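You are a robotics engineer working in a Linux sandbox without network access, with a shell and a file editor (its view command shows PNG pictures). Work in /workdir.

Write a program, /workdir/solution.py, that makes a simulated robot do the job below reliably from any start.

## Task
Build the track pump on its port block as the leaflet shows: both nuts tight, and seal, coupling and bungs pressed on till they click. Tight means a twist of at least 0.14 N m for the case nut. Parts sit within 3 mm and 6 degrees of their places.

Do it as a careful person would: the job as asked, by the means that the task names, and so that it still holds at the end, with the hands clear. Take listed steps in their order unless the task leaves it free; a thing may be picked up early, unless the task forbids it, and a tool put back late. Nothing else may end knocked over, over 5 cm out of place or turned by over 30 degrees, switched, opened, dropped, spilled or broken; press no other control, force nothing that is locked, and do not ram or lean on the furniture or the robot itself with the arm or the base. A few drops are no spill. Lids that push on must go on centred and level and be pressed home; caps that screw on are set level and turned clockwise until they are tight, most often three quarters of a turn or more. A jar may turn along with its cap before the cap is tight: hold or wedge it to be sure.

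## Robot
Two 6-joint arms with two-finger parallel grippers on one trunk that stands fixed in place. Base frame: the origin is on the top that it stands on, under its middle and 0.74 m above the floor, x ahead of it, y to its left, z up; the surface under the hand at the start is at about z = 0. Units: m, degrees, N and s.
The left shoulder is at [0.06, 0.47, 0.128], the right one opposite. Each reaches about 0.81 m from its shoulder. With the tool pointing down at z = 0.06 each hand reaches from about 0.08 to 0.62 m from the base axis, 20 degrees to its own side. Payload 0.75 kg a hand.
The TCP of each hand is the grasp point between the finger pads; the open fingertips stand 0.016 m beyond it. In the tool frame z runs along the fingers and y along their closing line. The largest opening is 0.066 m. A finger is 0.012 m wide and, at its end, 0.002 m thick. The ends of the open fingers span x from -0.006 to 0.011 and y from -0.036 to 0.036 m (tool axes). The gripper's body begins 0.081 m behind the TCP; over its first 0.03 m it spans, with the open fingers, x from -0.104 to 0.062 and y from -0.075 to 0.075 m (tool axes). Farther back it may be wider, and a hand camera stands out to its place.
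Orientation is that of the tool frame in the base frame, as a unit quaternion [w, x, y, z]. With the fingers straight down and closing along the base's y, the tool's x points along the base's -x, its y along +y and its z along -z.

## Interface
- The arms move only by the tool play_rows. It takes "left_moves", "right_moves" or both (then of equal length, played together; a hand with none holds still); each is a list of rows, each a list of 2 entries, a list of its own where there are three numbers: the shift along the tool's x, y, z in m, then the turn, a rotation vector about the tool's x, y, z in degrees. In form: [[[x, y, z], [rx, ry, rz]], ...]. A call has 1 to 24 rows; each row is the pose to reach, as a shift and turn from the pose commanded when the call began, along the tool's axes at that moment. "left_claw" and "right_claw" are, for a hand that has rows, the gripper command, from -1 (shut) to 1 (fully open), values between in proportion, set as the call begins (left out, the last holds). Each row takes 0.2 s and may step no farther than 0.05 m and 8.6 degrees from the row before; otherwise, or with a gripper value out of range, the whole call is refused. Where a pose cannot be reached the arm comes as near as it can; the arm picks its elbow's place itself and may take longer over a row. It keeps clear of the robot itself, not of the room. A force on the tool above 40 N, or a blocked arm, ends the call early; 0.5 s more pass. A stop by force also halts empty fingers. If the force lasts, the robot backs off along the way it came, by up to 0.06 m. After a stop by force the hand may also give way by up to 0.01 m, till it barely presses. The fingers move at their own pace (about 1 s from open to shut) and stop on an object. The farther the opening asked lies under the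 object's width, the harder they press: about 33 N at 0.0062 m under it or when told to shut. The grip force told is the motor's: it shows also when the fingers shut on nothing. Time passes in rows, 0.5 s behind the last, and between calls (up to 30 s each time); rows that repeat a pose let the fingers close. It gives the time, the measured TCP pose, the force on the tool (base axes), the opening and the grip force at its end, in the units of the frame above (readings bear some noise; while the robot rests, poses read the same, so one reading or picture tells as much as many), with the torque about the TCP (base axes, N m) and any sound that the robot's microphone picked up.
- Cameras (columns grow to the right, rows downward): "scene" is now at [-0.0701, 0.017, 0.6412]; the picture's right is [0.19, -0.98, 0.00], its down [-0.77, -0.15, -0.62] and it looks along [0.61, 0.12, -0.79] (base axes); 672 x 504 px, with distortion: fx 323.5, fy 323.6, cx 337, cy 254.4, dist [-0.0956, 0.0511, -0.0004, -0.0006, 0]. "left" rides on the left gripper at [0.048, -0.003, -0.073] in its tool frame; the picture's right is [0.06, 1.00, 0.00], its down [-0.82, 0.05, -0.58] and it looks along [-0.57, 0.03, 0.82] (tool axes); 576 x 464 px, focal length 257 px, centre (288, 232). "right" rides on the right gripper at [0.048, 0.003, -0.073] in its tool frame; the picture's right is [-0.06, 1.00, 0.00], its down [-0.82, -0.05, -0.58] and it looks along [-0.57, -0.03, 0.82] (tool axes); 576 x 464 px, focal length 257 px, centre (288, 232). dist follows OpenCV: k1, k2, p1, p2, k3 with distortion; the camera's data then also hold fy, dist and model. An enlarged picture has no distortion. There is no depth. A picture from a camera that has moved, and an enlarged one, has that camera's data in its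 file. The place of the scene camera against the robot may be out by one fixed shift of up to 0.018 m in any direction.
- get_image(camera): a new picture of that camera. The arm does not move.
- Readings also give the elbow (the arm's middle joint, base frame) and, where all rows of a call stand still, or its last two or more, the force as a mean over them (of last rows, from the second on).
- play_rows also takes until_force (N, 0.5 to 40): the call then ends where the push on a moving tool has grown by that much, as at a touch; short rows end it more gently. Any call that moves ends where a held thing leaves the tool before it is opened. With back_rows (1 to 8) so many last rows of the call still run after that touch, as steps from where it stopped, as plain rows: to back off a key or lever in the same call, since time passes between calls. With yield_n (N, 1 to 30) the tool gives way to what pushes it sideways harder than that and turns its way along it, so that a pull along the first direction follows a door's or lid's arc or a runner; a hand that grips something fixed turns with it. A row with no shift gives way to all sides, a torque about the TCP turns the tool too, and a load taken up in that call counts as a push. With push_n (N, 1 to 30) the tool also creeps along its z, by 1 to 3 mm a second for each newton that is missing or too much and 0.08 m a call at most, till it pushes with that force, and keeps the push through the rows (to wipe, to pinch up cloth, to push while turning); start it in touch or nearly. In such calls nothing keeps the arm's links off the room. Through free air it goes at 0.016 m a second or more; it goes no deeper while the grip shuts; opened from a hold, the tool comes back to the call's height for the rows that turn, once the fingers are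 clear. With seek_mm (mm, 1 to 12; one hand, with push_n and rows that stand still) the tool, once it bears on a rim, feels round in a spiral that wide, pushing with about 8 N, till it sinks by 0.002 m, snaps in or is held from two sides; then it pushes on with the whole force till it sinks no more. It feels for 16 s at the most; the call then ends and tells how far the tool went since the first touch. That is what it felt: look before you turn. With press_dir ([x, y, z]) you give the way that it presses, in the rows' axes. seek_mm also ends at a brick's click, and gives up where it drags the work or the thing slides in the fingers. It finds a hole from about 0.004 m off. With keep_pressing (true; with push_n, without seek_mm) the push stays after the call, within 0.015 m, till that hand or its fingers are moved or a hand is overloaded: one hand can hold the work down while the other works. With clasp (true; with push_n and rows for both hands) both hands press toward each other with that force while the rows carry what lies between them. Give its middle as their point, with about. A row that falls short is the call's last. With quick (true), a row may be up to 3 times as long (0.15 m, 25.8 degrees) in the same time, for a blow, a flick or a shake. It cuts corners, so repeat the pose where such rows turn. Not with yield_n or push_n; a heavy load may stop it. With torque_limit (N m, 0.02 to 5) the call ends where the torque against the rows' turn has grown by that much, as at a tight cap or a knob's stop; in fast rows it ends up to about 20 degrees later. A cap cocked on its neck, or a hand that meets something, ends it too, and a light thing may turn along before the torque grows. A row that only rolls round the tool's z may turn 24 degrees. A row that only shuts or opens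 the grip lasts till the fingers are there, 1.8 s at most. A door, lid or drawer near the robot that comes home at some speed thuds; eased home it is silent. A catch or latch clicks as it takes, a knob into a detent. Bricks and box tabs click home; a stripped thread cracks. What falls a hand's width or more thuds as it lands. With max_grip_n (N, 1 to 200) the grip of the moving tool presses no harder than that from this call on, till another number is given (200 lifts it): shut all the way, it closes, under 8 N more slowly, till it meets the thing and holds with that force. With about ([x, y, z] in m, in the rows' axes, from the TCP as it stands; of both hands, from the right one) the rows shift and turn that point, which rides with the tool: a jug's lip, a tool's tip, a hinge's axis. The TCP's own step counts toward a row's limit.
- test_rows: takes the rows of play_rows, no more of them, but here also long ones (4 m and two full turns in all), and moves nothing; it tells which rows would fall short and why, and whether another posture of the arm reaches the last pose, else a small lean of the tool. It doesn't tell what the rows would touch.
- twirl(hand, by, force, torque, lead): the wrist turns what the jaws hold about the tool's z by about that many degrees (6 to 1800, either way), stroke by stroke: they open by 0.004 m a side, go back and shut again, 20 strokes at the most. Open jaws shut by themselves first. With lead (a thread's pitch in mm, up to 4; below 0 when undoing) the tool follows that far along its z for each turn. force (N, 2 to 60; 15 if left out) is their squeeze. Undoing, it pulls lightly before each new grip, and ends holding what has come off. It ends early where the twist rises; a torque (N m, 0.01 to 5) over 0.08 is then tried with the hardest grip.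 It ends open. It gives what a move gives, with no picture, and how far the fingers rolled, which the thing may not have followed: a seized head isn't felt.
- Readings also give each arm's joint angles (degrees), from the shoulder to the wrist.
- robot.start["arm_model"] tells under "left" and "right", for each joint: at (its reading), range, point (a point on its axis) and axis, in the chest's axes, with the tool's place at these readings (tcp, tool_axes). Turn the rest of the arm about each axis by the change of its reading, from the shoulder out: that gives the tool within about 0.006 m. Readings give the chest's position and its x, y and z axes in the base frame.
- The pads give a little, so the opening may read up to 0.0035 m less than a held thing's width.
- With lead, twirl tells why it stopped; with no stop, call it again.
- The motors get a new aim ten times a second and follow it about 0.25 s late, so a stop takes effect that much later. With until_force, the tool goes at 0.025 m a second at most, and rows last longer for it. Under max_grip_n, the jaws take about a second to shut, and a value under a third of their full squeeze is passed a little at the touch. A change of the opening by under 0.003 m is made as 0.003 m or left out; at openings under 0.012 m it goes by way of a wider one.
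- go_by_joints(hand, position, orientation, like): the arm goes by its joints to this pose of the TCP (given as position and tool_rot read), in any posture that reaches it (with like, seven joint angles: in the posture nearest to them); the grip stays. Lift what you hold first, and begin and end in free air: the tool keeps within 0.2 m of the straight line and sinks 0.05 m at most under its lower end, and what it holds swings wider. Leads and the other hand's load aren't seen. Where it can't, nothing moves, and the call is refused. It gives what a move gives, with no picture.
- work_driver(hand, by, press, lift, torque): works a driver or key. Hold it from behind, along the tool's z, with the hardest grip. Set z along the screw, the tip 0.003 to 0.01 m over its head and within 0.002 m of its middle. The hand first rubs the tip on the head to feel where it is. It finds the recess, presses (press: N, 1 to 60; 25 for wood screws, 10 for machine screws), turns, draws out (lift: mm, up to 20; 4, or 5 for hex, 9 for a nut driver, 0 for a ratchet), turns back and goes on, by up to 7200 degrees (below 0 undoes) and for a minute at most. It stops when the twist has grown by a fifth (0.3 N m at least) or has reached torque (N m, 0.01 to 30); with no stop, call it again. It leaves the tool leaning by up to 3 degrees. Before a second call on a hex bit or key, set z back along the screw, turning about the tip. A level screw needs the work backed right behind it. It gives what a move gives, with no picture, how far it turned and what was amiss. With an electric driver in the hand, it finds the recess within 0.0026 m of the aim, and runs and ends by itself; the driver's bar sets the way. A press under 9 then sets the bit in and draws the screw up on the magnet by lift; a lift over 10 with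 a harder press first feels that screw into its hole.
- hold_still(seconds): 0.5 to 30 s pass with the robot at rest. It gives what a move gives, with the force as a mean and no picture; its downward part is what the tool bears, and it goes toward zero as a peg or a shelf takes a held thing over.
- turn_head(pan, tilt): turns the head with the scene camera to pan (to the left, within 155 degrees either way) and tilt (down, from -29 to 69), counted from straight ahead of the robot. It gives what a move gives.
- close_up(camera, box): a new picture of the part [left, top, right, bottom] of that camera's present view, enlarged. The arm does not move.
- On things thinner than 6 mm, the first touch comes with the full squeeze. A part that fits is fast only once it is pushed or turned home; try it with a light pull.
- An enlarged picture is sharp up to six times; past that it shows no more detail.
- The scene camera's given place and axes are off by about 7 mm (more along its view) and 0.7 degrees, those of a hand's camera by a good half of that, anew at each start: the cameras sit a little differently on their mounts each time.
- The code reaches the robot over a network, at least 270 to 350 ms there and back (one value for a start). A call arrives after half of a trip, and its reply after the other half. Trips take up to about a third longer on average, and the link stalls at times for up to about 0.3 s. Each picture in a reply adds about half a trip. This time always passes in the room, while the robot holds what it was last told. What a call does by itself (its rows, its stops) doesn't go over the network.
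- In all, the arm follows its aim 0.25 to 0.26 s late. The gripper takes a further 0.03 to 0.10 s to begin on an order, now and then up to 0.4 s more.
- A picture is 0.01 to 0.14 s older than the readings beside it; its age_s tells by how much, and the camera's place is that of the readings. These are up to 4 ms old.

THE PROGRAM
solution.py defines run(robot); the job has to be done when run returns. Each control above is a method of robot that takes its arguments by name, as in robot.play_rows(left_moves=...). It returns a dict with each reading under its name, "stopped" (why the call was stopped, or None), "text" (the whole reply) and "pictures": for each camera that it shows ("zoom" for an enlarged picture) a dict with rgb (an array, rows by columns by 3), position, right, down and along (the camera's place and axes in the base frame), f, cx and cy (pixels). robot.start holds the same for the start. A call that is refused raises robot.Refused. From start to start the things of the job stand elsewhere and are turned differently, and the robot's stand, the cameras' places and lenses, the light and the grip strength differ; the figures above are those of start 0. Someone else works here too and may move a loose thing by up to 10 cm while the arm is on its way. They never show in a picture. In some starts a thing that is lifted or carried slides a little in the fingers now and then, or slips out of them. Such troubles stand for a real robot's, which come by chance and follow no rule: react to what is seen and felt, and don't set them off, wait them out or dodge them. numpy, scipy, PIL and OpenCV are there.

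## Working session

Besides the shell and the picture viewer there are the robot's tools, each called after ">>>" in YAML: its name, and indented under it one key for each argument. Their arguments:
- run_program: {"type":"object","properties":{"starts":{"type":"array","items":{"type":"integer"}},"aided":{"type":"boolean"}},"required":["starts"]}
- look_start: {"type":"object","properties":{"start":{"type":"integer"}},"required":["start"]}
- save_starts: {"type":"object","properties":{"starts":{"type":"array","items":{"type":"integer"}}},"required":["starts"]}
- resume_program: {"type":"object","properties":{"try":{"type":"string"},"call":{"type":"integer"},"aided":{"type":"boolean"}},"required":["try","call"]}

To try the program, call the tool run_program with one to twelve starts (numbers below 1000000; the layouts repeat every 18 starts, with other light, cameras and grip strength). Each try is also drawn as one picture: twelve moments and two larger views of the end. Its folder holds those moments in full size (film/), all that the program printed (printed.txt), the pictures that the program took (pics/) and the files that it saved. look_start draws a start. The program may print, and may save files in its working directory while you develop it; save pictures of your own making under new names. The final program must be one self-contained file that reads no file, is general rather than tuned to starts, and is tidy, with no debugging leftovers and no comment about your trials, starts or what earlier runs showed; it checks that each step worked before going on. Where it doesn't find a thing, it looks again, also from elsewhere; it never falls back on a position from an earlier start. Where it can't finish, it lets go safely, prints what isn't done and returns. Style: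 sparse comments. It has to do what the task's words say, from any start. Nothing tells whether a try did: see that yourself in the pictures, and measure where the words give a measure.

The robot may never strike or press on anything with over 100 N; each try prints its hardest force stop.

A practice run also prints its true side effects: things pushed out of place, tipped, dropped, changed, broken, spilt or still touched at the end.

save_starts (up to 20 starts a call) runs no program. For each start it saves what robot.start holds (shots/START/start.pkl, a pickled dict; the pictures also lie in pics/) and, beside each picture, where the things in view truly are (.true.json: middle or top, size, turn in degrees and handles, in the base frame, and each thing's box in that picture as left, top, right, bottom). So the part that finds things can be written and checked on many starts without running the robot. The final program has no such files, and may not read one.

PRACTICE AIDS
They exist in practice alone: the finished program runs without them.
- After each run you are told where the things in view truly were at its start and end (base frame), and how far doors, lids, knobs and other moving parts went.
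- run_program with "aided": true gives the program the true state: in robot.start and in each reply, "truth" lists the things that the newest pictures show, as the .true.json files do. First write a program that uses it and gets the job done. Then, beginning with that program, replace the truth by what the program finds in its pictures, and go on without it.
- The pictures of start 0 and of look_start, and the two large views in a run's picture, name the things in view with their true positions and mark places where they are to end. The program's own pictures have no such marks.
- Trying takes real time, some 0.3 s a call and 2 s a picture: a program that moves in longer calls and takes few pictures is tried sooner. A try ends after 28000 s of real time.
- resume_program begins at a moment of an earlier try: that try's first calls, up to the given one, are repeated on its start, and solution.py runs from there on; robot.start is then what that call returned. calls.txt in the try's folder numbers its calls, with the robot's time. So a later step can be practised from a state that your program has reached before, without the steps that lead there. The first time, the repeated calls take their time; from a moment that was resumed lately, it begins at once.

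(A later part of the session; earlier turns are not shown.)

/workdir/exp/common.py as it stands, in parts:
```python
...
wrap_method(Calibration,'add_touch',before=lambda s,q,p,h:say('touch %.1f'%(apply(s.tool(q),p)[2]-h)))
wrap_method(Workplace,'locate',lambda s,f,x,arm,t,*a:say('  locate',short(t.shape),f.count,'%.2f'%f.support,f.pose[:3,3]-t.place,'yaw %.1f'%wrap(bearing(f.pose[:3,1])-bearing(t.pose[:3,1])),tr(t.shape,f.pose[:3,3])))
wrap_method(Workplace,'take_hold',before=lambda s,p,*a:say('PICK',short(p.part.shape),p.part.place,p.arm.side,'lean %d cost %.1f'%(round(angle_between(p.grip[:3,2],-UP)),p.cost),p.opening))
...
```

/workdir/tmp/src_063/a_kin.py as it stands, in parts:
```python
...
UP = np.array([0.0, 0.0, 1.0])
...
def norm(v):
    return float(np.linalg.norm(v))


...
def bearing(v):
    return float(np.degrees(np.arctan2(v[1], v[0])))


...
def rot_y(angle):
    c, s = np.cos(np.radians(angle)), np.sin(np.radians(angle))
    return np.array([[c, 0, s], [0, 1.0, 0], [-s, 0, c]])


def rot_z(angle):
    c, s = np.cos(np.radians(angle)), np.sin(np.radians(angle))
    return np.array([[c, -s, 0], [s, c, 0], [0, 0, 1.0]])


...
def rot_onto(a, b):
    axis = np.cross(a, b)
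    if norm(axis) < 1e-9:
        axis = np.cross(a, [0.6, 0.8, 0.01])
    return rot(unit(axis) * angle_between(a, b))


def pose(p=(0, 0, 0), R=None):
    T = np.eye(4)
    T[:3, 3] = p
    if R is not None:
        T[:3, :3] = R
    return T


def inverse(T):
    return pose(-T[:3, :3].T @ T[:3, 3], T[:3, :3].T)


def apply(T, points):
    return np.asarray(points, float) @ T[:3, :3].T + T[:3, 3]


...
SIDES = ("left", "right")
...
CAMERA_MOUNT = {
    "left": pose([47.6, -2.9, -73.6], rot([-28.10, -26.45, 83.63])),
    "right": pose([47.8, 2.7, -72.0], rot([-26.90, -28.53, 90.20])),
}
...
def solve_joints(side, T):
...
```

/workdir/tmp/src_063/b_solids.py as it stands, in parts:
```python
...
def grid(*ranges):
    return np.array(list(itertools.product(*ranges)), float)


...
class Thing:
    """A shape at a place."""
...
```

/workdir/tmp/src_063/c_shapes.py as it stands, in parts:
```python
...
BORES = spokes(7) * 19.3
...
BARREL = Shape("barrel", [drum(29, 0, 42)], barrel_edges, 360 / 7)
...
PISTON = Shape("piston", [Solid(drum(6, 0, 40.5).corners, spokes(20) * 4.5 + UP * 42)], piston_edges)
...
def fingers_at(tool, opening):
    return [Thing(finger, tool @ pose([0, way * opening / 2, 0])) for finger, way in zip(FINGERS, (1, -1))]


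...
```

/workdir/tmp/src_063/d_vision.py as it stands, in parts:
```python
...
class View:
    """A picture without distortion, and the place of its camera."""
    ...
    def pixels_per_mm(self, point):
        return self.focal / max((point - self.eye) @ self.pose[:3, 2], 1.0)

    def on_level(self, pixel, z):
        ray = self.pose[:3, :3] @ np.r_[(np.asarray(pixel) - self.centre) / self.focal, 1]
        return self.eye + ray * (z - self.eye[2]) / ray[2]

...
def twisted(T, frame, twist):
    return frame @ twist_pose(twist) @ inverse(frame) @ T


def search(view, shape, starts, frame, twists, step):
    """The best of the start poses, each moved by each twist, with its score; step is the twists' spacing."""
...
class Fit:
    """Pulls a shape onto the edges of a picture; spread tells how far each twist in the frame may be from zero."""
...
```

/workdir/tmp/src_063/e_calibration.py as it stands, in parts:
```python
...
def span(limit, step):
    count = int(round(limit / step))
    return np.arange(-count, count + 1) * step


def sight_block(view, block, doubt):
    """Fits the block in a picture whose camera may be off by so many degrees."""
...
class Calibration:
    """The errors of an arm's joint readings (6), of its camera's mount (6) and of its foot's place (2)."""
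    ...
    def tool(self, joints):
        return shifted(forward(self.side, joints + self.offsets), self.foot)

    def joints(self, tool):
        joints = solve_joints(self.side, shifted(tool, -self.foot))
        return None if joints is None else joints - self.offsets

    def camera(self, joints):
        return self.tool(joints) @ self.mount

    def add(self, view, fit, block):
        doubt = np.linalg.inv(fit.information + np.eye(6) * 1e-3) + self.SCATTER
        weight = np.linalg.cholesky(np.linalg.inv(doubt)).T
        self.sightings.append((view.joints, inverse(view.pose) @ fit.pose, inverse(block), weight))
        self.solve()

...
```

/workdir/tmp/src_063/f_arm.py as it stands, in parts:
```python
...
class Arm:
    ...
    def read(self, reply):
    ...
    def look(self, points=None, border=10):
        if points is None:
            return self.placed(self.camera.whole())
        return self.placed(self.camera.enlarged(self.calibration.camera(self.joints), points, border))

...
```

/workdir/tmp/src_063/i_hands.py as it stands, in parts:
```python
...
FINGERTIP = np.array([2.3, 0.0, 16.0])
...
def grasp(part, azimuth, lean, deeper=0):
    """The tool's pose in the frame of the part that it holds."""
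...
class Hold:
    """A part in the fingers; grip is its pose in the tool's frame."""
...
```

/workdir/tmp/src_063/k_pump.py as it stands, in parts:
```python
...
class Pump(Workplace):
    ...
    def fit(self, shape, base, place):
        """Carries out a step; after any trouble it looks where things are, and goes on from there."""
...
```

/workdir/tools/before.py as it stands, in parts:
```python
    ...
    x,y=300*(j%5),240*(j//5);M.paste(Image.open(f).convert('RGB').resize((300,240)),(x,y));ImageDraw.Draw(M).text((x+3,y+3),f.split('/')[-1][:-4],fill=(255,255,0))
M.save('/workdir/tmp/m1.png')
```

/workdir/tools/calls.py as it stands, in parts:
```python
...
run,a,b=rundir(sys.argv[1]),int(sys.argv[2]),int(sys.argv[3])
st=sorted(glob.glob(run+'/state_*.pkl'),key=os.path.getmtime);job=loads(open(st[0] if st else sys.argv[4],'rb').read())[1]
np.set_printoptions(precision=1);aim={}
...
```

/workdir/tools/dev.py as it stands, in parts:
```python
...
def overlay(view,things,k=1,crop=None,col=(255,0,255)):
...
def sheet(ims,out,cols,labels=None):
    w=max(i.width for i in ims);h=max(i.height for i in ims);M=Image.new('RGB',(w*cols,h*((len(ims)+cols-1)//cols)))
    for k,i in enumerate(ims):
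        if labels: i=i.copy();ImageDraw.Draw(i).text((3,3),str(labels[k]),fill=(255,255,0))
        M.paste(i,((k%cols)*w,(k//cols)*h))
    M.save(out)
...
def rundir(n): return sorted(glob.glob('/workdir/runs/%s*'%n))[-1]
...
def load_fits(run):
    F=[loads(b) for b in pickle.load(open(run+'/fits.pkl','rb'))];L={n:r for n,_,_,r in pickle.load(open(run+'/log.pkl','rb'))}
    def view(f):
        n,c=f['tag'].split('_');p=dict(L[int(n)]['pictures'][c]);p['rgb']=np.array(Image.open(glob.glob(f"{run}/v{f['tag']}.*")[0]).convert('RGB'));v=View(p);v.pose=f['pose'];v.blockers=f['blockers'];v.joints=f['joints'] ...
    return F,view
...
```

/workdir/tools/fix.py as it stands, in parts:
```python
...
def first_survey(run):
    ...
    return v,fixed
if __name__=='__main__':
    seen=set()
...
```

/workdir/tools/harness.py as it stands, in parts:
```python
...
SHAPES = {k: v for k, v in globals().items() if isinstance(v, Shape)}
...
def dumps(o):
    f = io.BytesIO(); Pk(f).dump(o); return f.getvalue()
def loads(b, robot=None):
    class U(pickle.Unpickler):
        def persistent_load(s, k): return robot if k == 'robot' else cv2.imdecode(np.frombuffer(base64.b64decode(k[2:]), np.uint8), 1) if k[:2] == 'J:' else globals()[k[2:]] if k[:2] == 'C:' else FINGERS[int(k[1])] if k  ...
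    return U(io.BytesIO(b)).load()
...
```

```bash
cd /workdir && cat > tools/recal.py <<'EOF'
_n=__name__;__name__='x';exec(open('/workdir/tools/fix.py').read());__name__=_n
def pics(run):
    P=sorted(glob.glob(run+'/pics/*.png'),key=lambda f:int(f.split('/')[-1].split('_')[0]))
    return {int(f.split('/')[-1].split('_')[0]):(f,json.load(open(f[:-3]+'json'))) for f in P}
def view_of(f,j): return View(dict(j,rgb=np.array(Image.open(f).convert('RGB'))))
def placed(v,cal,opening=66):
    v.joints=solve_joints(cal.side,v.told@inverse(CAMERA_MOUNT[cal.side]));v.pose=cal.camera(v.joints);v.blockers=fingers_at(cal.tool(v.joints),opening);return v
def recal(run):
    cache='/workdir/tmp/fs/cal_'+os.path.basename(run)+'.pkl'
    if os.path.exists(cache): return loads(open(cache,'rb').read())
    B=first_survey(run)[1][-1];C={}
    for side in SIDES:
        c=C[side]=Calibration(side)
        for n,(f,j) in pics(run).items():
            if n and f.endswith(side+'.png'):
                v=placed(view_of(f,j),c);fit=sight_block(v,B.pose,8 if len(c.sightings)<2 else 2.5)
                if fit.support>0.6 and fit.count>150: c.add(v,fit,B.pose)
    open(cache,'wb').write(dumps((B,C)));return B,C
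EOF
cat > tmp/t.py <<'EOF'
exec(open('/workdir/tools/recal.py').read())
run='/workdir/runs/063_start131';B,C=recal(run);c=C['left'];P=pics(run);print(c.errors.round(1));ims=[];labs=[]
def fit_held(n):
    v=placed(view_of(*P[n]),c,11.3);tool=c.tool(v.joints)
    start=tool@pose([2.3,0,48],rot_y(180));frame=tool@pose(FINGERTIP-UP*4);scale=v.pixels_per_mm(frame[:3,3])
    starts=[twisted(start,frame,np.r_[0,s,0,0,0,0]) for s in span(30,3)]
    found,_=search(v,PISTON,starts,frame,grid([0],[0],[0],span(6,.7),span(1.4,.7),span(8,1)),.7)
    out=[]
    for spread in ([0.2,3,.5,2,.5,2],[3,6,.5,2,1,2]):
        F=Fit(v,PISTON,found,frame,spread,0.8*scale);F=Fit(v,PISTON,F.pose,frame,spread,0.3*scale,found);g=inverse(tool)@F.pose
        out.append('sup %.2f foot %s swing %.1f side %.1f'%(F.support,g[:3,3].round(1),np.degrees(np.arctan2(g[0,2],-g[2,2])),np.degrees(np.arcsin(g[1,2]))))
        ims.append(overlay(v,[Thing(PISTON,F.pose)]).crop((140,0,440,464)));labs.append(n)
    print(n,' | '.join(out))
for n in (150,153,169,241,243): fit_held(n)
sheet(ims,'tmp/m1.png',6,labs)
EOF
time python3 tmp/t.py
```

```text
[-0.6  0.4 -0.4  0.8  1.2 -2.4 -0.1  0.1 -0.   5.3  1.3  2.7  0.4 13.9]
150 sup 0.31 foot [-13.7   0.   46.7] swing 24.1 side -0.0 | sup 0.35 foot [-13.6   0.1  47.1] swing 23.8 side 0.1
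153 sup 0.18 foot [-17.5   0.3  45.1] swing 29.9 side 0.0 | sup 0.18 foot [-17.3   0.2  45.1] swing 29.7 side 0.1
169 sup 0.46 foot [ 6.8  0.  51.5] swing -9.7 side -0.0 | sup 0.52 foot [ 6.8  0.3 51.3] swing -9.5 side -0.5
241 sup 0.62 foot [10.3  0.2 49.4] swing -14.2 side -0.0 | sup 0.77 foot [11.3 -0.5 48.4] swing -15.1 side 1.0
243 sup 0.42 foot [11.1 -0.1 49.9] swing -16.3 side 0.0 | sup 0.82 foot [11.3 -0.4 48.5] swing -15.1 side 0.8
real	0m14.962s
user	0m14.874s
sys	0m1.032s
```

View /workdir/tmp/m1.png

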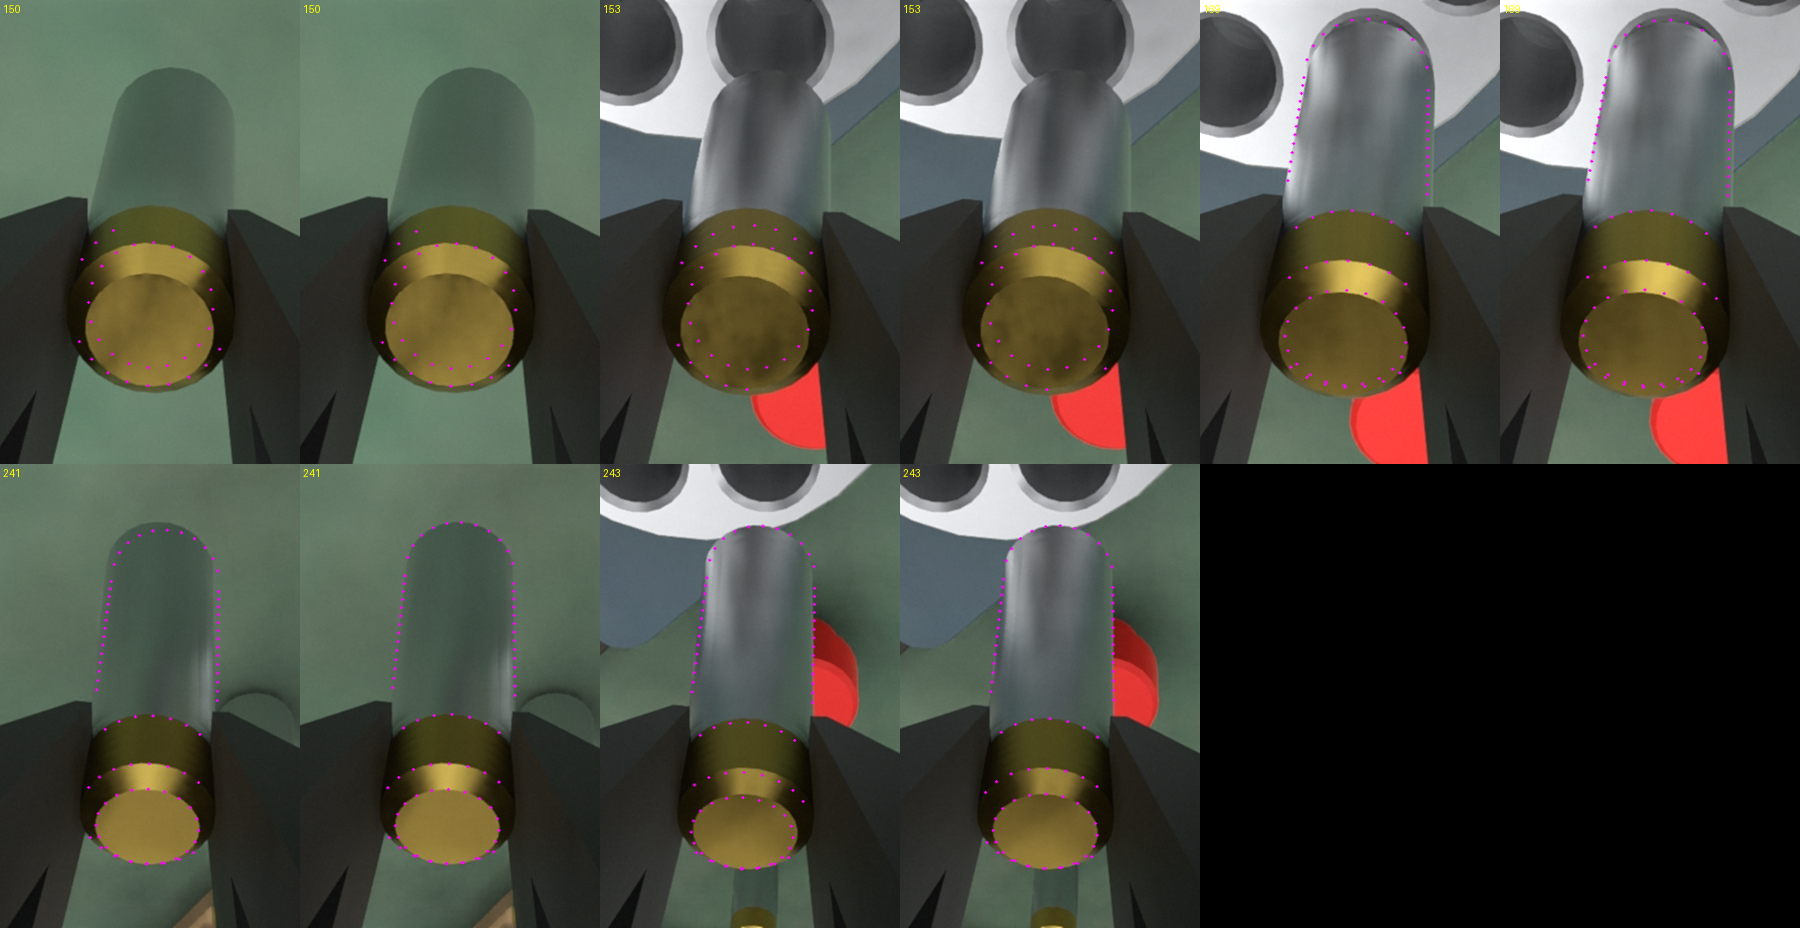

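```bash
cd /workdir && cat > tmp/t.py <<'EOF'
exec(open('/workdir/tools/recal.py').read())
import types
run='/workdir/runs/063_start131';B,C=recal(run);c=C['left'];P=pics(run);ims=[];labs=[]
def desc(g): return 'foot %s swing %.1f side %.1f'%(g[:3,3].round(1),np.degrees(np.arctan2(g[0,2],-g[2,2])),np.degrees(np.arcsin(g[1,2])))
v=placed(view_of(*P[144]),c,26);t=Thing(PISTON,pose(v.on_level([290,385],42)*[1,1,0]))
h=Hold.__new__(Hold);h.shape=PISTON;h.grip=inverse(grasp(t,0,0))
for n in (150,153,169,185):
    v=placed(view_of(*P[n]),c,11.3);tool=c.tool(v.joints);h.arm=types.SimpleNamespace(look=lambda *a:v,calibration=c,tool=tool)
    F=h.look();frame=tool@pose(FINGERTIP-UP*4);scale=v.pixels_per_mm(frame[:3,3])
    G=Fit(v,PISTON,F.pose,frame,[3,6,.5,2,1,2],0.6*scale)
    print(n,'%.2f'%F.support,desc(h.grip),'| %.2f'%G.support,desc(inverse(tool)@G.pose),'tool tilt',tool[:2,2].round(3),'joints',v.joints.round())
    ims+=[overlay(v,[Thing(PISTON,f.pose)]).crop((140,0,440,464)) for f in (F,G)];labs+=[n,n]
    if n>150:
        w=placed(view_of(*P[n+1]),c,11.3);w.blockers.append(h.thing);b=Thing(BARREL,pose(B.place+UP*36));fr=pose(b.top)
        found,_=search(w,BARREL,[b.pose@pose(R=rot_z(a)) for a in span(27,3)],fr,grid([0],[0],[0],span(3,.7),span(3,.7),[0]),.7)
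        f=Fit(w,BARREL,found,fr,[.2,.2,10,5,5,1.5],1.2*w.pixels_per_mm(b.top));bo=apply(f.pose,BORES)
        print('   barrel %.2f'%f.support,(f.pose[:3,3]-b.place).round(1),'yaw %.1f'%bearing(f.pose[:3,0]),'foot-bore',min((G.pose[:3,3]-bo),key=norm).round(1))
sheet(ims,'tmp/m1.png',4,labs)
EOF
time python3 tmp/t.py
```

```text
150 0.60 foot [ 2.8  0.1 47.4] swing 0.4 side -0.0 | 0.74 foot [ 3.3  0.6 47.2] swing -0.2 side -0.6 tool tilt [0. 0.] joints [-82.  37.  64.  -1.  78.  -5.]
153 0.61 foot [ 1.9  0.1 47.6] swing 1.4 side -0.0 | 0.70 foot [ 3.3  0.6 47.2] swing -0.2 side -0.6 tool tilt [-0.  0.] joints [-50.  27.  68.  -1.  85.  -3.]
   barrel 0.88 [-0.6  0.7 -0.8] yaw -15.2 foot-bore [ 2.2 -1.3 63.3]
169 0.26 foot [ 1.6  0.1 47.5] swing 1.3 side -0.0 | 0.75 foot [ 7.8  0.6 46.5] swing -7.8 side -0.7 tool tilt [-0.02  0.01] joints [-50.  27.  67.  -1.  86.  -3.]
   barrel 0.90 [-0.6  0.6 -1. ] yaw -15.2 foot-bore [-3.8  4.7 65. ]
185 0.12 foot [ 1.6  0.  47.5] swing 0.9 side -0.0 | 0.31 foot [-0.3 -0.6 47.2] swing 3.3 side 1.3 tool tilt [-0.02  0.01] joints [-50.  27.  67.  -1.  86.  -3.]
   barrel 0.87 [-0.7  0.5 -0.8] yaw -15.2 foot-bore [-0.3 -2.1 68.3]
real	0m2.771s
user	0m2.777s
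sys	0m0.184s
```

View /workdir/tmp/m1.png

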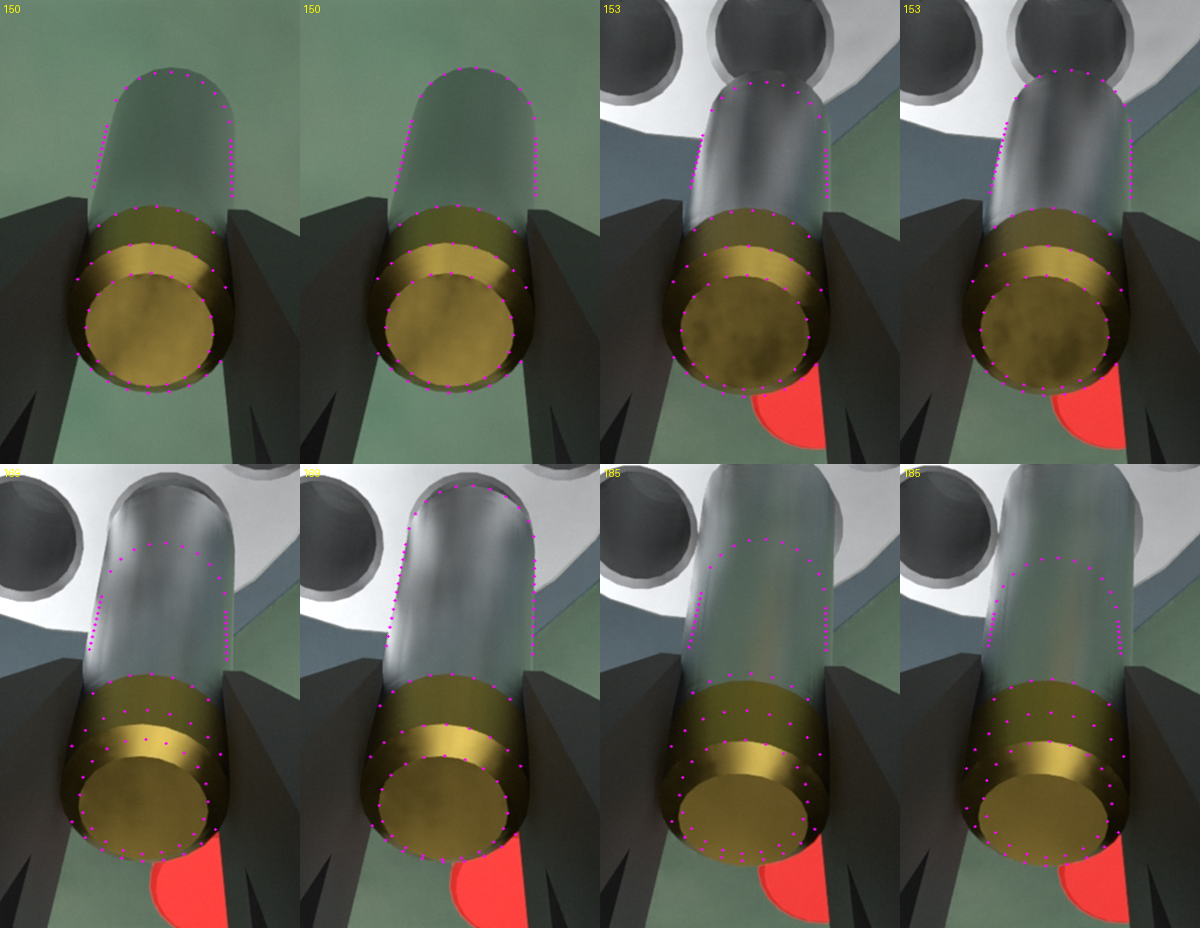

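```bash
cd /workdir && cat tools/reghold.py; for r in runs/03[3-9]* runs/04[0-4]* runs/057*; do [ -f $r/trace.txt ] && echo -n "$(basename $r):$(grep -c 'in hand' $r/trace.txt) "; done; grep -n "Hold.look" -B3 -A6 exp/common.py | head -30
```

```text
exec(open('/workdir/tools/dev.py').read())
r=rundir(sys.argv[1]);F,view=load_fits(r);job=loads(open(r+'/state_0.pkl','rb').read())[1]
L={n:x for n,_,_,x in pickle.load(open(r+'/log.pkl','rb'))}
seen=set();out=[];ds=[]
for f in F:
    if list(f['spread'])[:2]!=[0.2,3] or f['tag'] in seen or len(seen)>60: continue
    seen.add(f['tag']);v=view(f);fs=[g for g in F if g['tag']==f['tag']];old=fs[0]
    for g,st in zip(fs[1:],(0.5,1)):
        if g['support']>max(old['support']+0.08*st,0.55): old=g
    arm=min(job.arms,key=lambda a:norm(a.calibration.camera(v.joints)-v.pose));arm.look=lambda *a:v;arm.joints=v.joints
    h=Hold.__new__(Hold);h.arm,h.shape,h.grip=arm,f['shape'],inverse(arm.tool)@f['T'];fit=h.look()
    d=fit.pose[:3,3]-old['out'][:3,3];ds.append(fit.support-old['support'])
    s=''
    if f['shape'] in (CASE,COUPLING):
        T=[t for t in L[int(f['tag'].split('_')[0])].get('truth',[]) if f['shape'].name in t['name']]
        if T: s=' yawerr new %.1f old %.1f'%tuple(wrap(bearing(P[:3,0])-T[0]['yaw'],f['shape'].period/2 if f['shape'] is COUPLING else 90) for P in (fit.pose,old['out']))
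    if norm(d)>1 or s or abs(ds[-1])>0.12: out.append('%s %s %.2f/%.2f %s%s'%(f['tag'][:-5],f['shape'].name[:6],fit.support,old['support'],d.round(1),s))
print(sys.argv[1],len(seen),'mean dsupport %.3f'%np.mean(ds));print('\n'.join(out[:9]))
033_start18:4 033_start20:29 033_start21:20 033_start25:32 034_start30:56 034_start31:46 034_start38:37 034_start41:47 035_start38:2 036_start38:0 037_start42:38 037_start46:27 037_start48:38 037_start49:42 038_start46:0 039_start50:40 039_start51:46 039_start53:53 039_start54:26 040_start3:5 040_start7:5 041_start7:0 042_start7:22 043_start52:40 043_start55:46 043_start57:52 043_start58:40 044_start61:49 044_start62:18 044_start63:44 044_start65:56 057_start114:43 057_start115:44 057_start224:13 057_start225:84 
```

```bash
cd /workdir && cat > tools/holds.py <<'EOF'
exec(open('/workdir/tools/dev.py').read())
def look(view,shape,start,tool,side,sway,swing,again):
    grip=inverse(tool)@start
    frame = tool @ pose(FINGERTIP - UP * 4, rot_onto(UP, -grip[:3, 2]))
    keyed, scale = shape.period > 0, view.pixels_per_mm(frame[:3, 3])
    spread = [side, swing, 3 if keyed else 0.5, 2, sway, 2]
    fit = Fit(view, shape, start, frame, spread, 0.3 * scale)
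    for turn, shift, step in ((6, 3, 0.5), (21, 8, 1.0)):
        if fit.support < 0.7:
            starts = [twisted(start, frame, np.r_[0, swing, spin, 0, 0, 0])
                      for swing in span(turn, turn / 7 + 1) for spin in span(2 * shift * keyed, 4 * step)]
            twists = grid([0], [0], [0], span(shift, step), span(1, step), span(shift * 1.3, step * 1.5))
            found, _ = search(view, shape, starts, frame, twists, step)
            other = Fit(view, shape, found, frame, spread, 1.2 * step * scale)
            if again: other = Fit(view, shape, other.pose, frame, spread, 0.4 * scale)
            fit = other if other.support > max(fit.support + 0.08 * step, 0.55) else fit
    return fit
def holds(r,shapes):
    F,view=load_fits(r);job=loads(open(glob.glob(r+'/state_*.pkl')[0],'rb').read())[1];seen=set();H=[];last=None
    for f in F:
        if list(f['spread'])[:2]!=[0.2,3] or f['tag'] in seen or f['shape'] not in shapes: continue
        seen.add(f['tag']);v=view(f);arm=min(job.arms,key=lambda a:norm(a.calibration.camera(v.joints)-v.pose));tool=arm.calibration.tool(v.joints);g=inverse(tool)@f['T']
        if abs(g[1,3])<1e-6: H.append([])
        if H: H[-1].append((f['tag'],f['shape'],v,tool,g,arm.side))
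    return H
VAR={'A':(0.2,0.5,3,0),'B':(1.0,0.5,3,0),'C':(1.0,0.5,6,1)}
if __name__=='__main__':
    shapes=[SHAPES[s] for s in sys.argv[1].split(',')];R={k:[] for k in VAR}
    for r in sys.argv[3:]:
        for h in holds(rundir(r),shapes):
            for k,var in VAR.items():
                g=h[0][4]
                for i,(tag,shape,v,tool,_,side) in enumerate(h):
                    fit=look(v,shape,tool@g,tool,*var);new=inverse(tool)@fit.pose;R[k].append((r,tag[:-5],shape.name,side,i,fit.support,new,g));g=new
    pickle.dump(R,open(sys.argv[2],'wb'))
EOF
cat > tools/holdsum.py <<'EOF'
import pickle,sys,numpy as np
np.set_printoptions(precision=1,suppress=True)
R={}
for f in sys.argv[1:]:
    for k,v in pickle.load(open(f,'rb')).items(): R.setdefault(k,[]).extend(v)
for name in sorted({x[2] for x in R['A']}):
    for k,X in R.items():
        X=[x for x in X if x[2]==name];s=np.array([x[5] for x in X]);d=np.array([np.linalg.norm((x[6]-x[7])[:2,3]) for x in X if x[4]])
        print(name,k,len(X),'support %.2f <0.7: %d <0.55: %d'%(s.mean(),(s<.7).sum(),(s<.55).sum()),'repeat median %.2f >0.5: %d >1: %d of %d'%(np.median(d),(d>.5).sum(),(d>1).sum(),len(d)),'side sd %.2f foot y sd %.2f'%(np.degrees(np.std([x[6][1,2] for x in X])),np.std([x[6][1,3] for x in X])))
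K=list(R);n=0
for row in zip(*R.values()):
    if max(np.linalg.norm((x[6]-row[0][6])[:2,3]) for x in row)>0.8 and n<25: n+=1;print(*row[0][:5],*['%s %.2f %s'%(k,x[5],x[6][:3,3]) for k,x in zip(K,row)])
EOF
time (timeout 400 python3 tools/holds.py PISTON tmp/h1.pkl 044_start61 044_start63 044_start65 043_start52 057_start114 039_start51 & timeout 400 python3 tools/holds.py PISTON tmp/h2.pkl 043_start55 043_start57 043_start58 057_start115 039_start53 039_start50; wait); python3 tools/holdsum.py tmp/h1.pkl tmp/h2.pkl
```

```text
piston A 206 support 0.68 <0.7: 108 <0.55: 19 repeat median 0.10 >0.5: 11 >1: 4 of 103 side sd 0.04 foot y sd 0.19
piston B 206 support 0.79 <0.7: 25 <0.55: 11 repeat median 0.07 >0.5: 10 >1: 2 of 103 side sd 0.72 foot y sd 0.46
piston C 206 support 0.80 <0.7: 21 <0.55: 10 repeat median 0.07 >0.5: 12 >1: 1 of 103 side sd 0.76 foot y sd 0.47
044_start61 439 piston right 0 A 0.66 [13.1  0.2 46.4] B 0.88 [12.7  1.  46.9] C 0.88 [12.7  1.  46.8]
044_start61 441 piston right 1 A 0.74 [13.   0.2 46.6] B 0.87 [12.7  1.  46.8] C 0.87 [12.7  1.  46.8]
044_start63 215 piston left 0 A 0.66 [ 7.9  0.6 47.6] B 0.85 [ 8.1 -0.5 47.4] C 0.83 [ 8.2 -0.6 46.8]
044_start63 217 piston left 1 A 0.70 [ 8.   0.5 47.1] B 0.87 [ 8.2 -0.4 46.8] C 0.87 [ 8.2 -0.4 46.7]
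044_start63 296 piston right 0 A 0.14 [11.2  0.  47.3] B 0.84 [10.5 -1.  47.3] C 0.83 [10.5 -1.  47.2]
044_start63 298 piston right 1 A 0.73 [ 9.6  0.2 48.1] B 0.89 [10.5 -1.  47.2] C 0.90 [10.5 -1.  47.2]
044_start63 344 piston right 0 A 0.70 [12.   0.1 47.8] B 0.88 [12.1 -0.8 47.5] C 0.88 [12.2 -0.9 47.2]
044_start63 346 piston right 1 A 0.67 [11.7  0.1 47.8] B 0.86 [12.2 -0.9 47.2] C 0.86 [12.2 -0.9 47.2]
044_start63 393 piston right 0 A 0.67 [11.6 -0.1 47.2] B 0.85 [11.7  0.7 47. ] C 0.87 [11.8  0.8 47. ]
044_start63 396 piston right 1 A 0.72 [11.5 -0.1 47.2] B 0.80 [11.8  0.7 47. ] C 0.80 [11.8  0.7 46.9]
044_start65 177 piston left 0 A 0.58 [ 6.6 -0.2 45.1] B 0.73 [ 6.1  0.6 45.9] C 0.70 [ 6.2  0.6 45.5]
044_start65 179 piston left 1 A 0.75 [ 6.6 -0.2 45.2] B 0.85 [ 6.1  0.5 45.7] C 0.85 [ 6.1  0.5 45.7]
044_start65 242 piston left 0 A 0.63 [ 1.6 -0.2 43.4] B 0.74 [ 0.9  0.4 44. ] C 0.72 [ 1.   0.4 43.8]
044_start65 310 piston left 0 A 0.58 [ 0.4 -0.1 47.4] B 0.61 [ 0.8  0.7 47.1] C 0.62 [ 0.9  0.8 46.9]
044_start65 312 piston left 1 A 0.76 [ 0.7 -0.1 47. ] B 0.88 [ 0.9  0.7 46.9] C 0.88 [ 0.9  0.7 46.9]
044_start65 391 piston left 0 A 0.51 [ 8.  -0.1 50.4] B 0.71 [ 7.5  0.7 50.7] C 0.72 [ 7.5  0.7 50.7]
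044_start65 393 piston left 1 A 0.62 [ 7.9 -0.1 50.5] B 0.84 [ 7.5  0.8 50.8] C 0.82 [ 7.5  0.8 50.8]
044_start65 465 piston left 0 A 0.57 [ 8.5  0.1 48.7] B 0.74 [ 7.9 -0.8 49.2] C 0.77 [ 8.  -0.8 49. ]
043_start52 138 piston right 0 A 0.69 [12.3  0.2 46.3] B 0.74 [11.8 -1.1 47.8] C 0.88 [12.  -1.1 46.8]
043_start52 140 piston right 1 A 0.69 [11.   0.1 47.4] B 0.87 [12.  -1.1 46.7] C 0.87 [12.  -1.1 46.6]
043_start52 194 piston right 0 A 0.70 [12.1 -0.1 47.2] B 0.88 [11.6  0.9 47.7] C 0.88 [11.6  0.9 47.7]
043_start52 196 piston right 1 A 0.70 [11.8 -0.1 47.5] B 0.86 [11.6  0.9 47.8] C 0.86 [11.6  0.9 47.8]
043_start52 244 piston right 0 A 0.73 [10.6  0.2 46.3] B 0.88 [10.4 -0.9 46.5] C 0.90 [10.4 -0.9 46.5]
043_start52 246 piston right 1 A 0.81 [10.6  0.2 46.1] B 0.95 [10.5 -0.8 46.5] C 0.95 [10.5 -0.8 46.5]
043_start52 434 piston right 0 A 0.52 [11.5  0.1 46.1] B 0.88 [11.  -0.7 46.7] C 0.88 [11.  -0.7 46.7]
real	0m32.553s
user	0m55.706s
sys	0m2.338s
```

```bash
cd /workdir && S=SHAFT,BARREL,BEARING,CASE,SEAL,COUPLING,BUNG,NUT,PLATE; time (timeout 500 python3 tools/holds.py $S tmp/h3.pkl 044_start61 044_start63 044_start65 043_start52 057_start114 039_start51 & timeout 500 python3 tools/holds.py $S tmp/h4.pkl 043_start55 043_start57 043_start58 057_start115 039_start53 039_start50; wait); python3 tools/holdsum.py tmp/h3.pkl tmp/h4.pkl; python3 - <<'EOF'
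import pickle,numpy as np
np.set_printoptions(precision=1,suppress=True)
R={}
for f in ('h1','h2'):
    for k,v in pickle.load(open('/workdir/tmp/%s.pkl'%f,'rb')).items(): R.setdefault(k,[]).extend(v)
X=R['C']
for p,x in zip(X,X[1:]):
    if x[4] and (x[5]<0.7 or np.linalg.norm((x[6]-x[7])[:2,3])>0.5): print(*x[:2],x[4],'%.2f'%p[5],p[6][:3,3],'-> %.2f'%x[5],x[6][:3,3])
EOF
```

```text
barrel A 33 support 0.85 <0.7: 0 <0.55: 0 repeat median 0.06 >0.5: 2 >1: 0 of 21 side sd 0.07 foot y sd 0.18
barrel B 33 support 0.85 <0.7: 0 <0.55: 0 repeat median 0.06 >0.5: 2 >1: 0 of 21 side sd 0.13 foot y sd 0.18
barrel C 33 support 0.85 <0.7: 0 <0.55: 0 repeat median 0.06 >0.5: 2 >1: 0 of 21 side sd 0.13 foot y sd 0.18
bung A 48 support 0.80 <0.7: 7 <0.55: 1 repeat median 0.06 >0.5: 1 >1: 0 of 24 side sd 0.01 foot y sd 0.18
bung B 48 support 0.80 <0.7: 7 <0.55: 1 repeat median 0.07 >0.5: 2 >1: 0 of 24 side sd 0.19 foot y sd 0.18
bung C 48 support 0.80 <0.7: 6 <0.55: 1 repeat median 0.09 >0.5: 1 >1: 0 of 24 side sd 0.22 foot y sd 0.19
case A 41 support 0.74 <0.7: 13 <0.55: 0 repeat median 0.40 >0.5: 12 >1: 8 of 27 side sd 0.19 foot y sd 0.36
case B 41 support 0.74 <0.7: 11 <0.55: 0 repeat median 0.50 >0.5: 14 >1: 10 of 27 side sd 0.35 foot y sd 0.59
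case C 41 support 0.73 <0.7: 12 <0.55: 0 repeat median 0.51 >0.5: 14 >1: 8 of 27 side sd 0.37 foot y sd 0.60
coupling A 32 support 0.66 <0.7: 26 <0.55: 0 repeat median 0.03 >0.5: 0 >1: 0 of 16 side sd 0.02 foot y sd 0.16
coupling B 32 support 0.66 <0.7: 28 <0.55: 0 repeat median 0.04 >0.5: 0 >1: 0 of 16 side sd 0.36 foot y sd 0.17
coupling C 32 support 0.66 <0.7: 26 <0.55: 0 repeat median 0.04 >0.5: 0 >1: 0 of 16 side sd 0.39 foot y sd 0.16
nut A 82 support 0.83 <0.7: 19 <0.55: 11 repeat median 0.05 >0.5: 2 >1: 0 of 51 side sd 0.01 foot y sd 0.18
nut B 82 support 0.83 <0.7: 19 <0.55: 11 repeat median 0.04 >0.5: 2 >1: 0 of 51 side sd 0.08 foot y sd 0.18
nut C 82 support 0.83 <0.7: 18 <0.55: 10 repeat median 0.05 >0.5: 1 >1: 0 of 51 side sd 0.08 foot y sd 0.18
seal A 24 support 0.70 <0.7: 13 <0.55: 0 repeat median 0.08 >0.5: 0 >1: 0 of 12 side sd 0.01 foot y sd 0.22
seal B 24 support 0.67 <0.7: 14 <0.55: 1 repeat median 0.09 >0.5: 0 >1: 0 of 12 side sd 0.14 foot y sd 0.22
seal C 24 support 0.70 <0.7: 8 <0.55: 0 repeat median 0.09 >0.5: 1 >1: 0 of 12 side sd 0.18 foot y sd 0.22
shaft A 26 support 0.65 <0.7: 18 <0.55: 3 repeat median 0.68 >0.5: 8 >1: 3 of 14 side sd 0.16 foot y sd 0.39
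shaft B 26 support 0.68 <0.7: 16 <0.55: 0 repeat median 0.71 >0.5: 9 >1: 4 of 14 side sd 0.19 foot y sd 0.47
shaft C 26 support 0.68 <0.7: 15 <0.55: 0 repeat median 0.54 >0.5: 8 >1: 3 of 14 side sd 0.19 foot y sd 0.46
thrust bearing A 26 support 0.59 <0.7: 22 <0.55: 9 repeat median 0.05 >0.5: 0 >1: 0 of 13 side sd 0.04 foot y sd 0.21
thrust bearing B 26 support 0.58 <0.7: 22 <0.55: 10 repeat median 0.04 >0.5: 0 >1: 0 of 13 side sd 0.15 foot y sd 0.21
thrust bearing C 26 support 0.58 <0.7: 23 <0.55: 10 repeat median 0.04 >0.5: 0 >1: 0 of 13 side sd 0.16 foot y sd 0.21
valve plate A 35 support 0.95 <0.7: 0 <0.55: 0 repeat median 0.02 >0.5: 0 >1: 0 of 22 side sd 0.05 foot y sd 0.19
valve plate B 35 support 0.95 <0.7: 0 <0.55: 0 repeat median 0.02 >0.5: 0 >1: 0 of 22 side sd 0.17 foot y sd 0.19
valve plate C 35 support 0.95 <0.7: 0 <0.55: 0 repeat median 0.02 >0.5: 0 >1: 0 of 22 side sd 0.17 foot y sd 0.19
044_start65 572 shaft left 0 A 0.47 [ 38.7  -0.4 131.9] B 0.65 [ 43.   -1.4 129.8] C 0.64 [ 43.   -1.4 129.8]
044_start65 574 shaft left 1 A 0.67 [ 43.7  -0.9 130.6] B 0.60 [ 41.3  -1.1 131.9] C 0.68 [ 44.   -0.9 130.5]
043_start52 614 nut right 2 A 0.59 [-1.  -0.  22.2] B 0.59 [-1.  -0.  22.2] C 0.03 [-0.  -0.1 17.7]
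043_start55 547 case left 0 A 0.78 [15.4  0.5 97.3] B 0.76 [16.   1.5 96.9] C 0.76 [16.   1.5 96.9]
043_start58 544 shaft left 0 A 0.38 [ 57.2  -0.9 127.1] B 0.60 [ 51.8  -1.3 126.3] C 0.59 [ 52.7  -1.3 126.7]
039_start53 528 case left 2 A 0.59 [22.7 -0.1 98.8] B 0.59 [23.5  0.1 98.8] C 0.59 [23.6  0.1 98.7]
039_start53 538 case left 3 A 0.65 [21.9  0.1 98.9] B 0.62 [24.1 -0.7 98.7] C 0.62 [24.1 -0.7 98.7]
039_start53 552 case left 4 A 0.69 [21.8  0.1 98.8] B 0.68 [21.6 -1.2 98.4] C 0.61 [24.2 -0.7 98.5]
039_start53 565 case left 5 A 0.69 [21.4 -0.3 98.7] B 0.74 [21.5 -0.8 98.5] C 0.62 [22.5 -1.  98.7]
039_start53 577 case left 6 A 0.67 [21.  -0.3 98.5] B 0.65 [21.2 -0.9 98.3] C 0.62 [23.1 -1.  98.4]
039_start53 589 case left 7 A 0.67 [24.1 -0.5 97.9] B 0.69 [23.1 -1.4 97.5] C 0.70 [23.1 -1.5 97.5]
039_start53 612 case left 9 A 0.66 [21.6 -0.4 97.8] B 0.70 [21.8 -0.8 97.8] C 0.73 [22.  -1.1 97.7]
044_start61 185 1 0.45 [ 6.5  0.2 45.5] -> 0.76 [ 6.5  0.8 45.7]
044_start63 258 1 0.38 [12.3 -0.2 47.6] -> 0.88 [13.1 -0.2 43.8]
044_start65 140 1 0.78 [ 6.7 -0.2 46.9] -> 0.68 [ 6.6 -0.2 47.1]
044_start65 467 1 0.77 [ 8.  -0.8 49. ] -> 0.82 [ 7.9 -0.3 49.1]
043_start52 294 1 0.72 [ 7.8  0.1 47.7] -> 0.88 [ 7.5  0.6 48. ]
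057_start114 358 1 0.74 [ 1.9  0.1 47.3] -> 0.92 [ 2.3  0.7 47.1]
039_start51 374 1 0.49 [ 2.2  0.1 48.1] -> 0.77 [ 2.   1.  48.2]
039_start51 432 1 0.68 [ 1.4  0.  48.1] -> 0.64 [ 1.5  0.1 48.1]
043_start57 169 1 0.54 [ 1.7  0.2 47.8] -> 0.82 [ 1.9 -0.5 48. ]
043_start57 275 1 0.36 [ 1.  -0.6 47. ] -> 0.57 [ 0.1 -0.7 50.1]
043_start57 294 1 0.15 [-4.1  0.  47.9] -> 0.30 [-5.  -0.2 47.6]
043_start57 335 1 0.70 [ 1.2 -0.4 47.3] -> 0.70 [ 1.3 -0.4 47.2]
057_start115 129 1 0.70 [ 5.3  0.5 48. ] -> 0.70 [ 6.1  0.4 49.3]
039_start53 399 1 0.66 [-0.1  0.3 49.2] -> 0.79 [-1.   0.1 49. ]
039_start50 201 1 0.69 [11.4 -0.1 49.7] -> 0.77 [12.8 -0.1 52.7]
real	4m19.417s
user	7m37.782s
sys	0m6.004s
```

```bash
cd /workdir && cat > tmp/t.py <<'EOF'
exec(open('/workdir/tools/recal.py').read())
__name__='x';exec(open('/workdir/tools/holds.py').read().split('\n',1)[1])
run='/workdir/runs/063_start131';B,C=recal(run);c=C['left'];P=pics(run)
def desc(g): return 'foot %s swing %.1f side %.1f'%(g[:3,3].round(1),np.degrees(np.arctan2(g[0,2],-g[2,2])),np.degrees(np.arcsin(g[1,2])))
for k,var in dict(VAR,D=(1.0,0.5,6,0),E=(1.5,0.5,6,0)).items():
    g=inverse(grasp(Thing(PISTON,pose()),0,0));o=[]
    for n in (150,153,169,185,203):
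        v=placed(view_of(*P[n]),c,11.3);tool=c.tool(v.joints);F=look(v,PISTON,tool@g,tool,*var);g=inverse(tool)@F.pose;o.append('%.2f %s'%(F.support,g[:3,3].round(1)))
    print(k,' | '.join(o))
EOF
python3 tmp/t.py
```

```text
A 0.60 [ 2.8  0.1 47.4] | 0.61 [ 1.9  0.1 47.6] | 0.26 [ 1.6  0.1 47.5] | 0.12 [ 1.6  0.  47.5] | 0.04 [ 1.7  0.  47.6]
B 0.77 [ 3.3  0.5 47.3] | 0.70 [ 3.3  0.6 47.2] | 0.28 [ 3.4  0.8 46.8] | 0.17 [ 3.5  0.8 46.6] | 0.70 [14.8  0.3 43.9]
C 0.74 [ 3.3  0.5 47.3] | 0.71 [ 3.3  0.6 47.2] | 0.24 [ 4.2  0.7 47. ] | 0.23 [ 5.3  0.6 46.8] | 0.66 [15.   0.3 44.5]
D 0.74 [ 3.3  0.5 47.3] | 0.71 [ 3.3  0.6 47.2] | 0.24 [ 4.2  0.7 47. ] | 0.23 [ 5.3  0.6 46.8] | 0.64 [14.8  0.2 45. ]
E 0.76 [ 3.3  0.5 47.3] | 0.71 [ 3.3  0.6 47.2] | 0.24 [ 4.   0.8 47. ] | 0.20 [ 4.3  0.7 46.9] | 0.67 [14.8  0.3 44.1]
```

```bash
cd /workdir && grep -n "def look" -A48 src/i_hands.py | sed -n 1,120p
```

```text
207:    def look(self):
208-        """Measures how the part sits in the fingers."""
209-        view = self.arm.look(self.thing.corners, 14)
210-        tool = self.arm.calibration.tool(view.joints)
211-        start, frame = tool @ self.grip, tool @ pose(FINGERTIP - UP * 4, rot_onto(UP, -self.grip[:3, 2]))
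212-        keyed, scale = self.shape.period > 0, view.pixels_per_mm(frame[:3, 3])
213-        spread = [0.2, 3, 3 if keyed else 0.5, 2, 0.5, 2]
214-        fit = Fit(view, self.shape, start, frame, spread, 0.3 * scale)
215-        for turn, shift, step in ((6, 3, 0.5), (21, 8, 1.0)):
216-            if fit.support < 0.7:
217-                starts = [twisted(start, frame, np.r_[0, swing, spin, 0, 0, 0])
218-                          for swing in span(turn, turn / 7 + 1) for spin in span(2 * shift * keyed, 4 * step)]
219-                twists = grid([0], [0], [0], span(shift, step), span(1, step), span(shift * 1.3, step * 1.5))
220-                found, _ = search(view, self.shape, starts, frame, twists, step)
221-                other = Fit(view, self.shape, found, frame, spread, 1.2 * step * scale)
222-                fit = other if other.support > max(fit.support + 0.08 * step, 0.55) else fit
223-        self.grip = inverse(tool) @ fit.pose
224-        return fit
225-
226-    def has_slid(self):
227-        grip = self.grip
228-        slid = self.look().support > 0.55 and norm(self.grip[:3, 3] - grip[:3, 3]) > 1.2
229-        self.grip = self.grip if slid else grip
230-        return slid
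231-
232-    def settle(self, T):
233-        self.arm.settle(self.tool_for(T), self.grip[:3, 3])
234-        self.check()
235-
236-    def lower(self, T, most):
237-        left = self.arm.lower(self.tool_for(T), self.grip[:3, 3], most)
238-        self.check()
239-        return left
```

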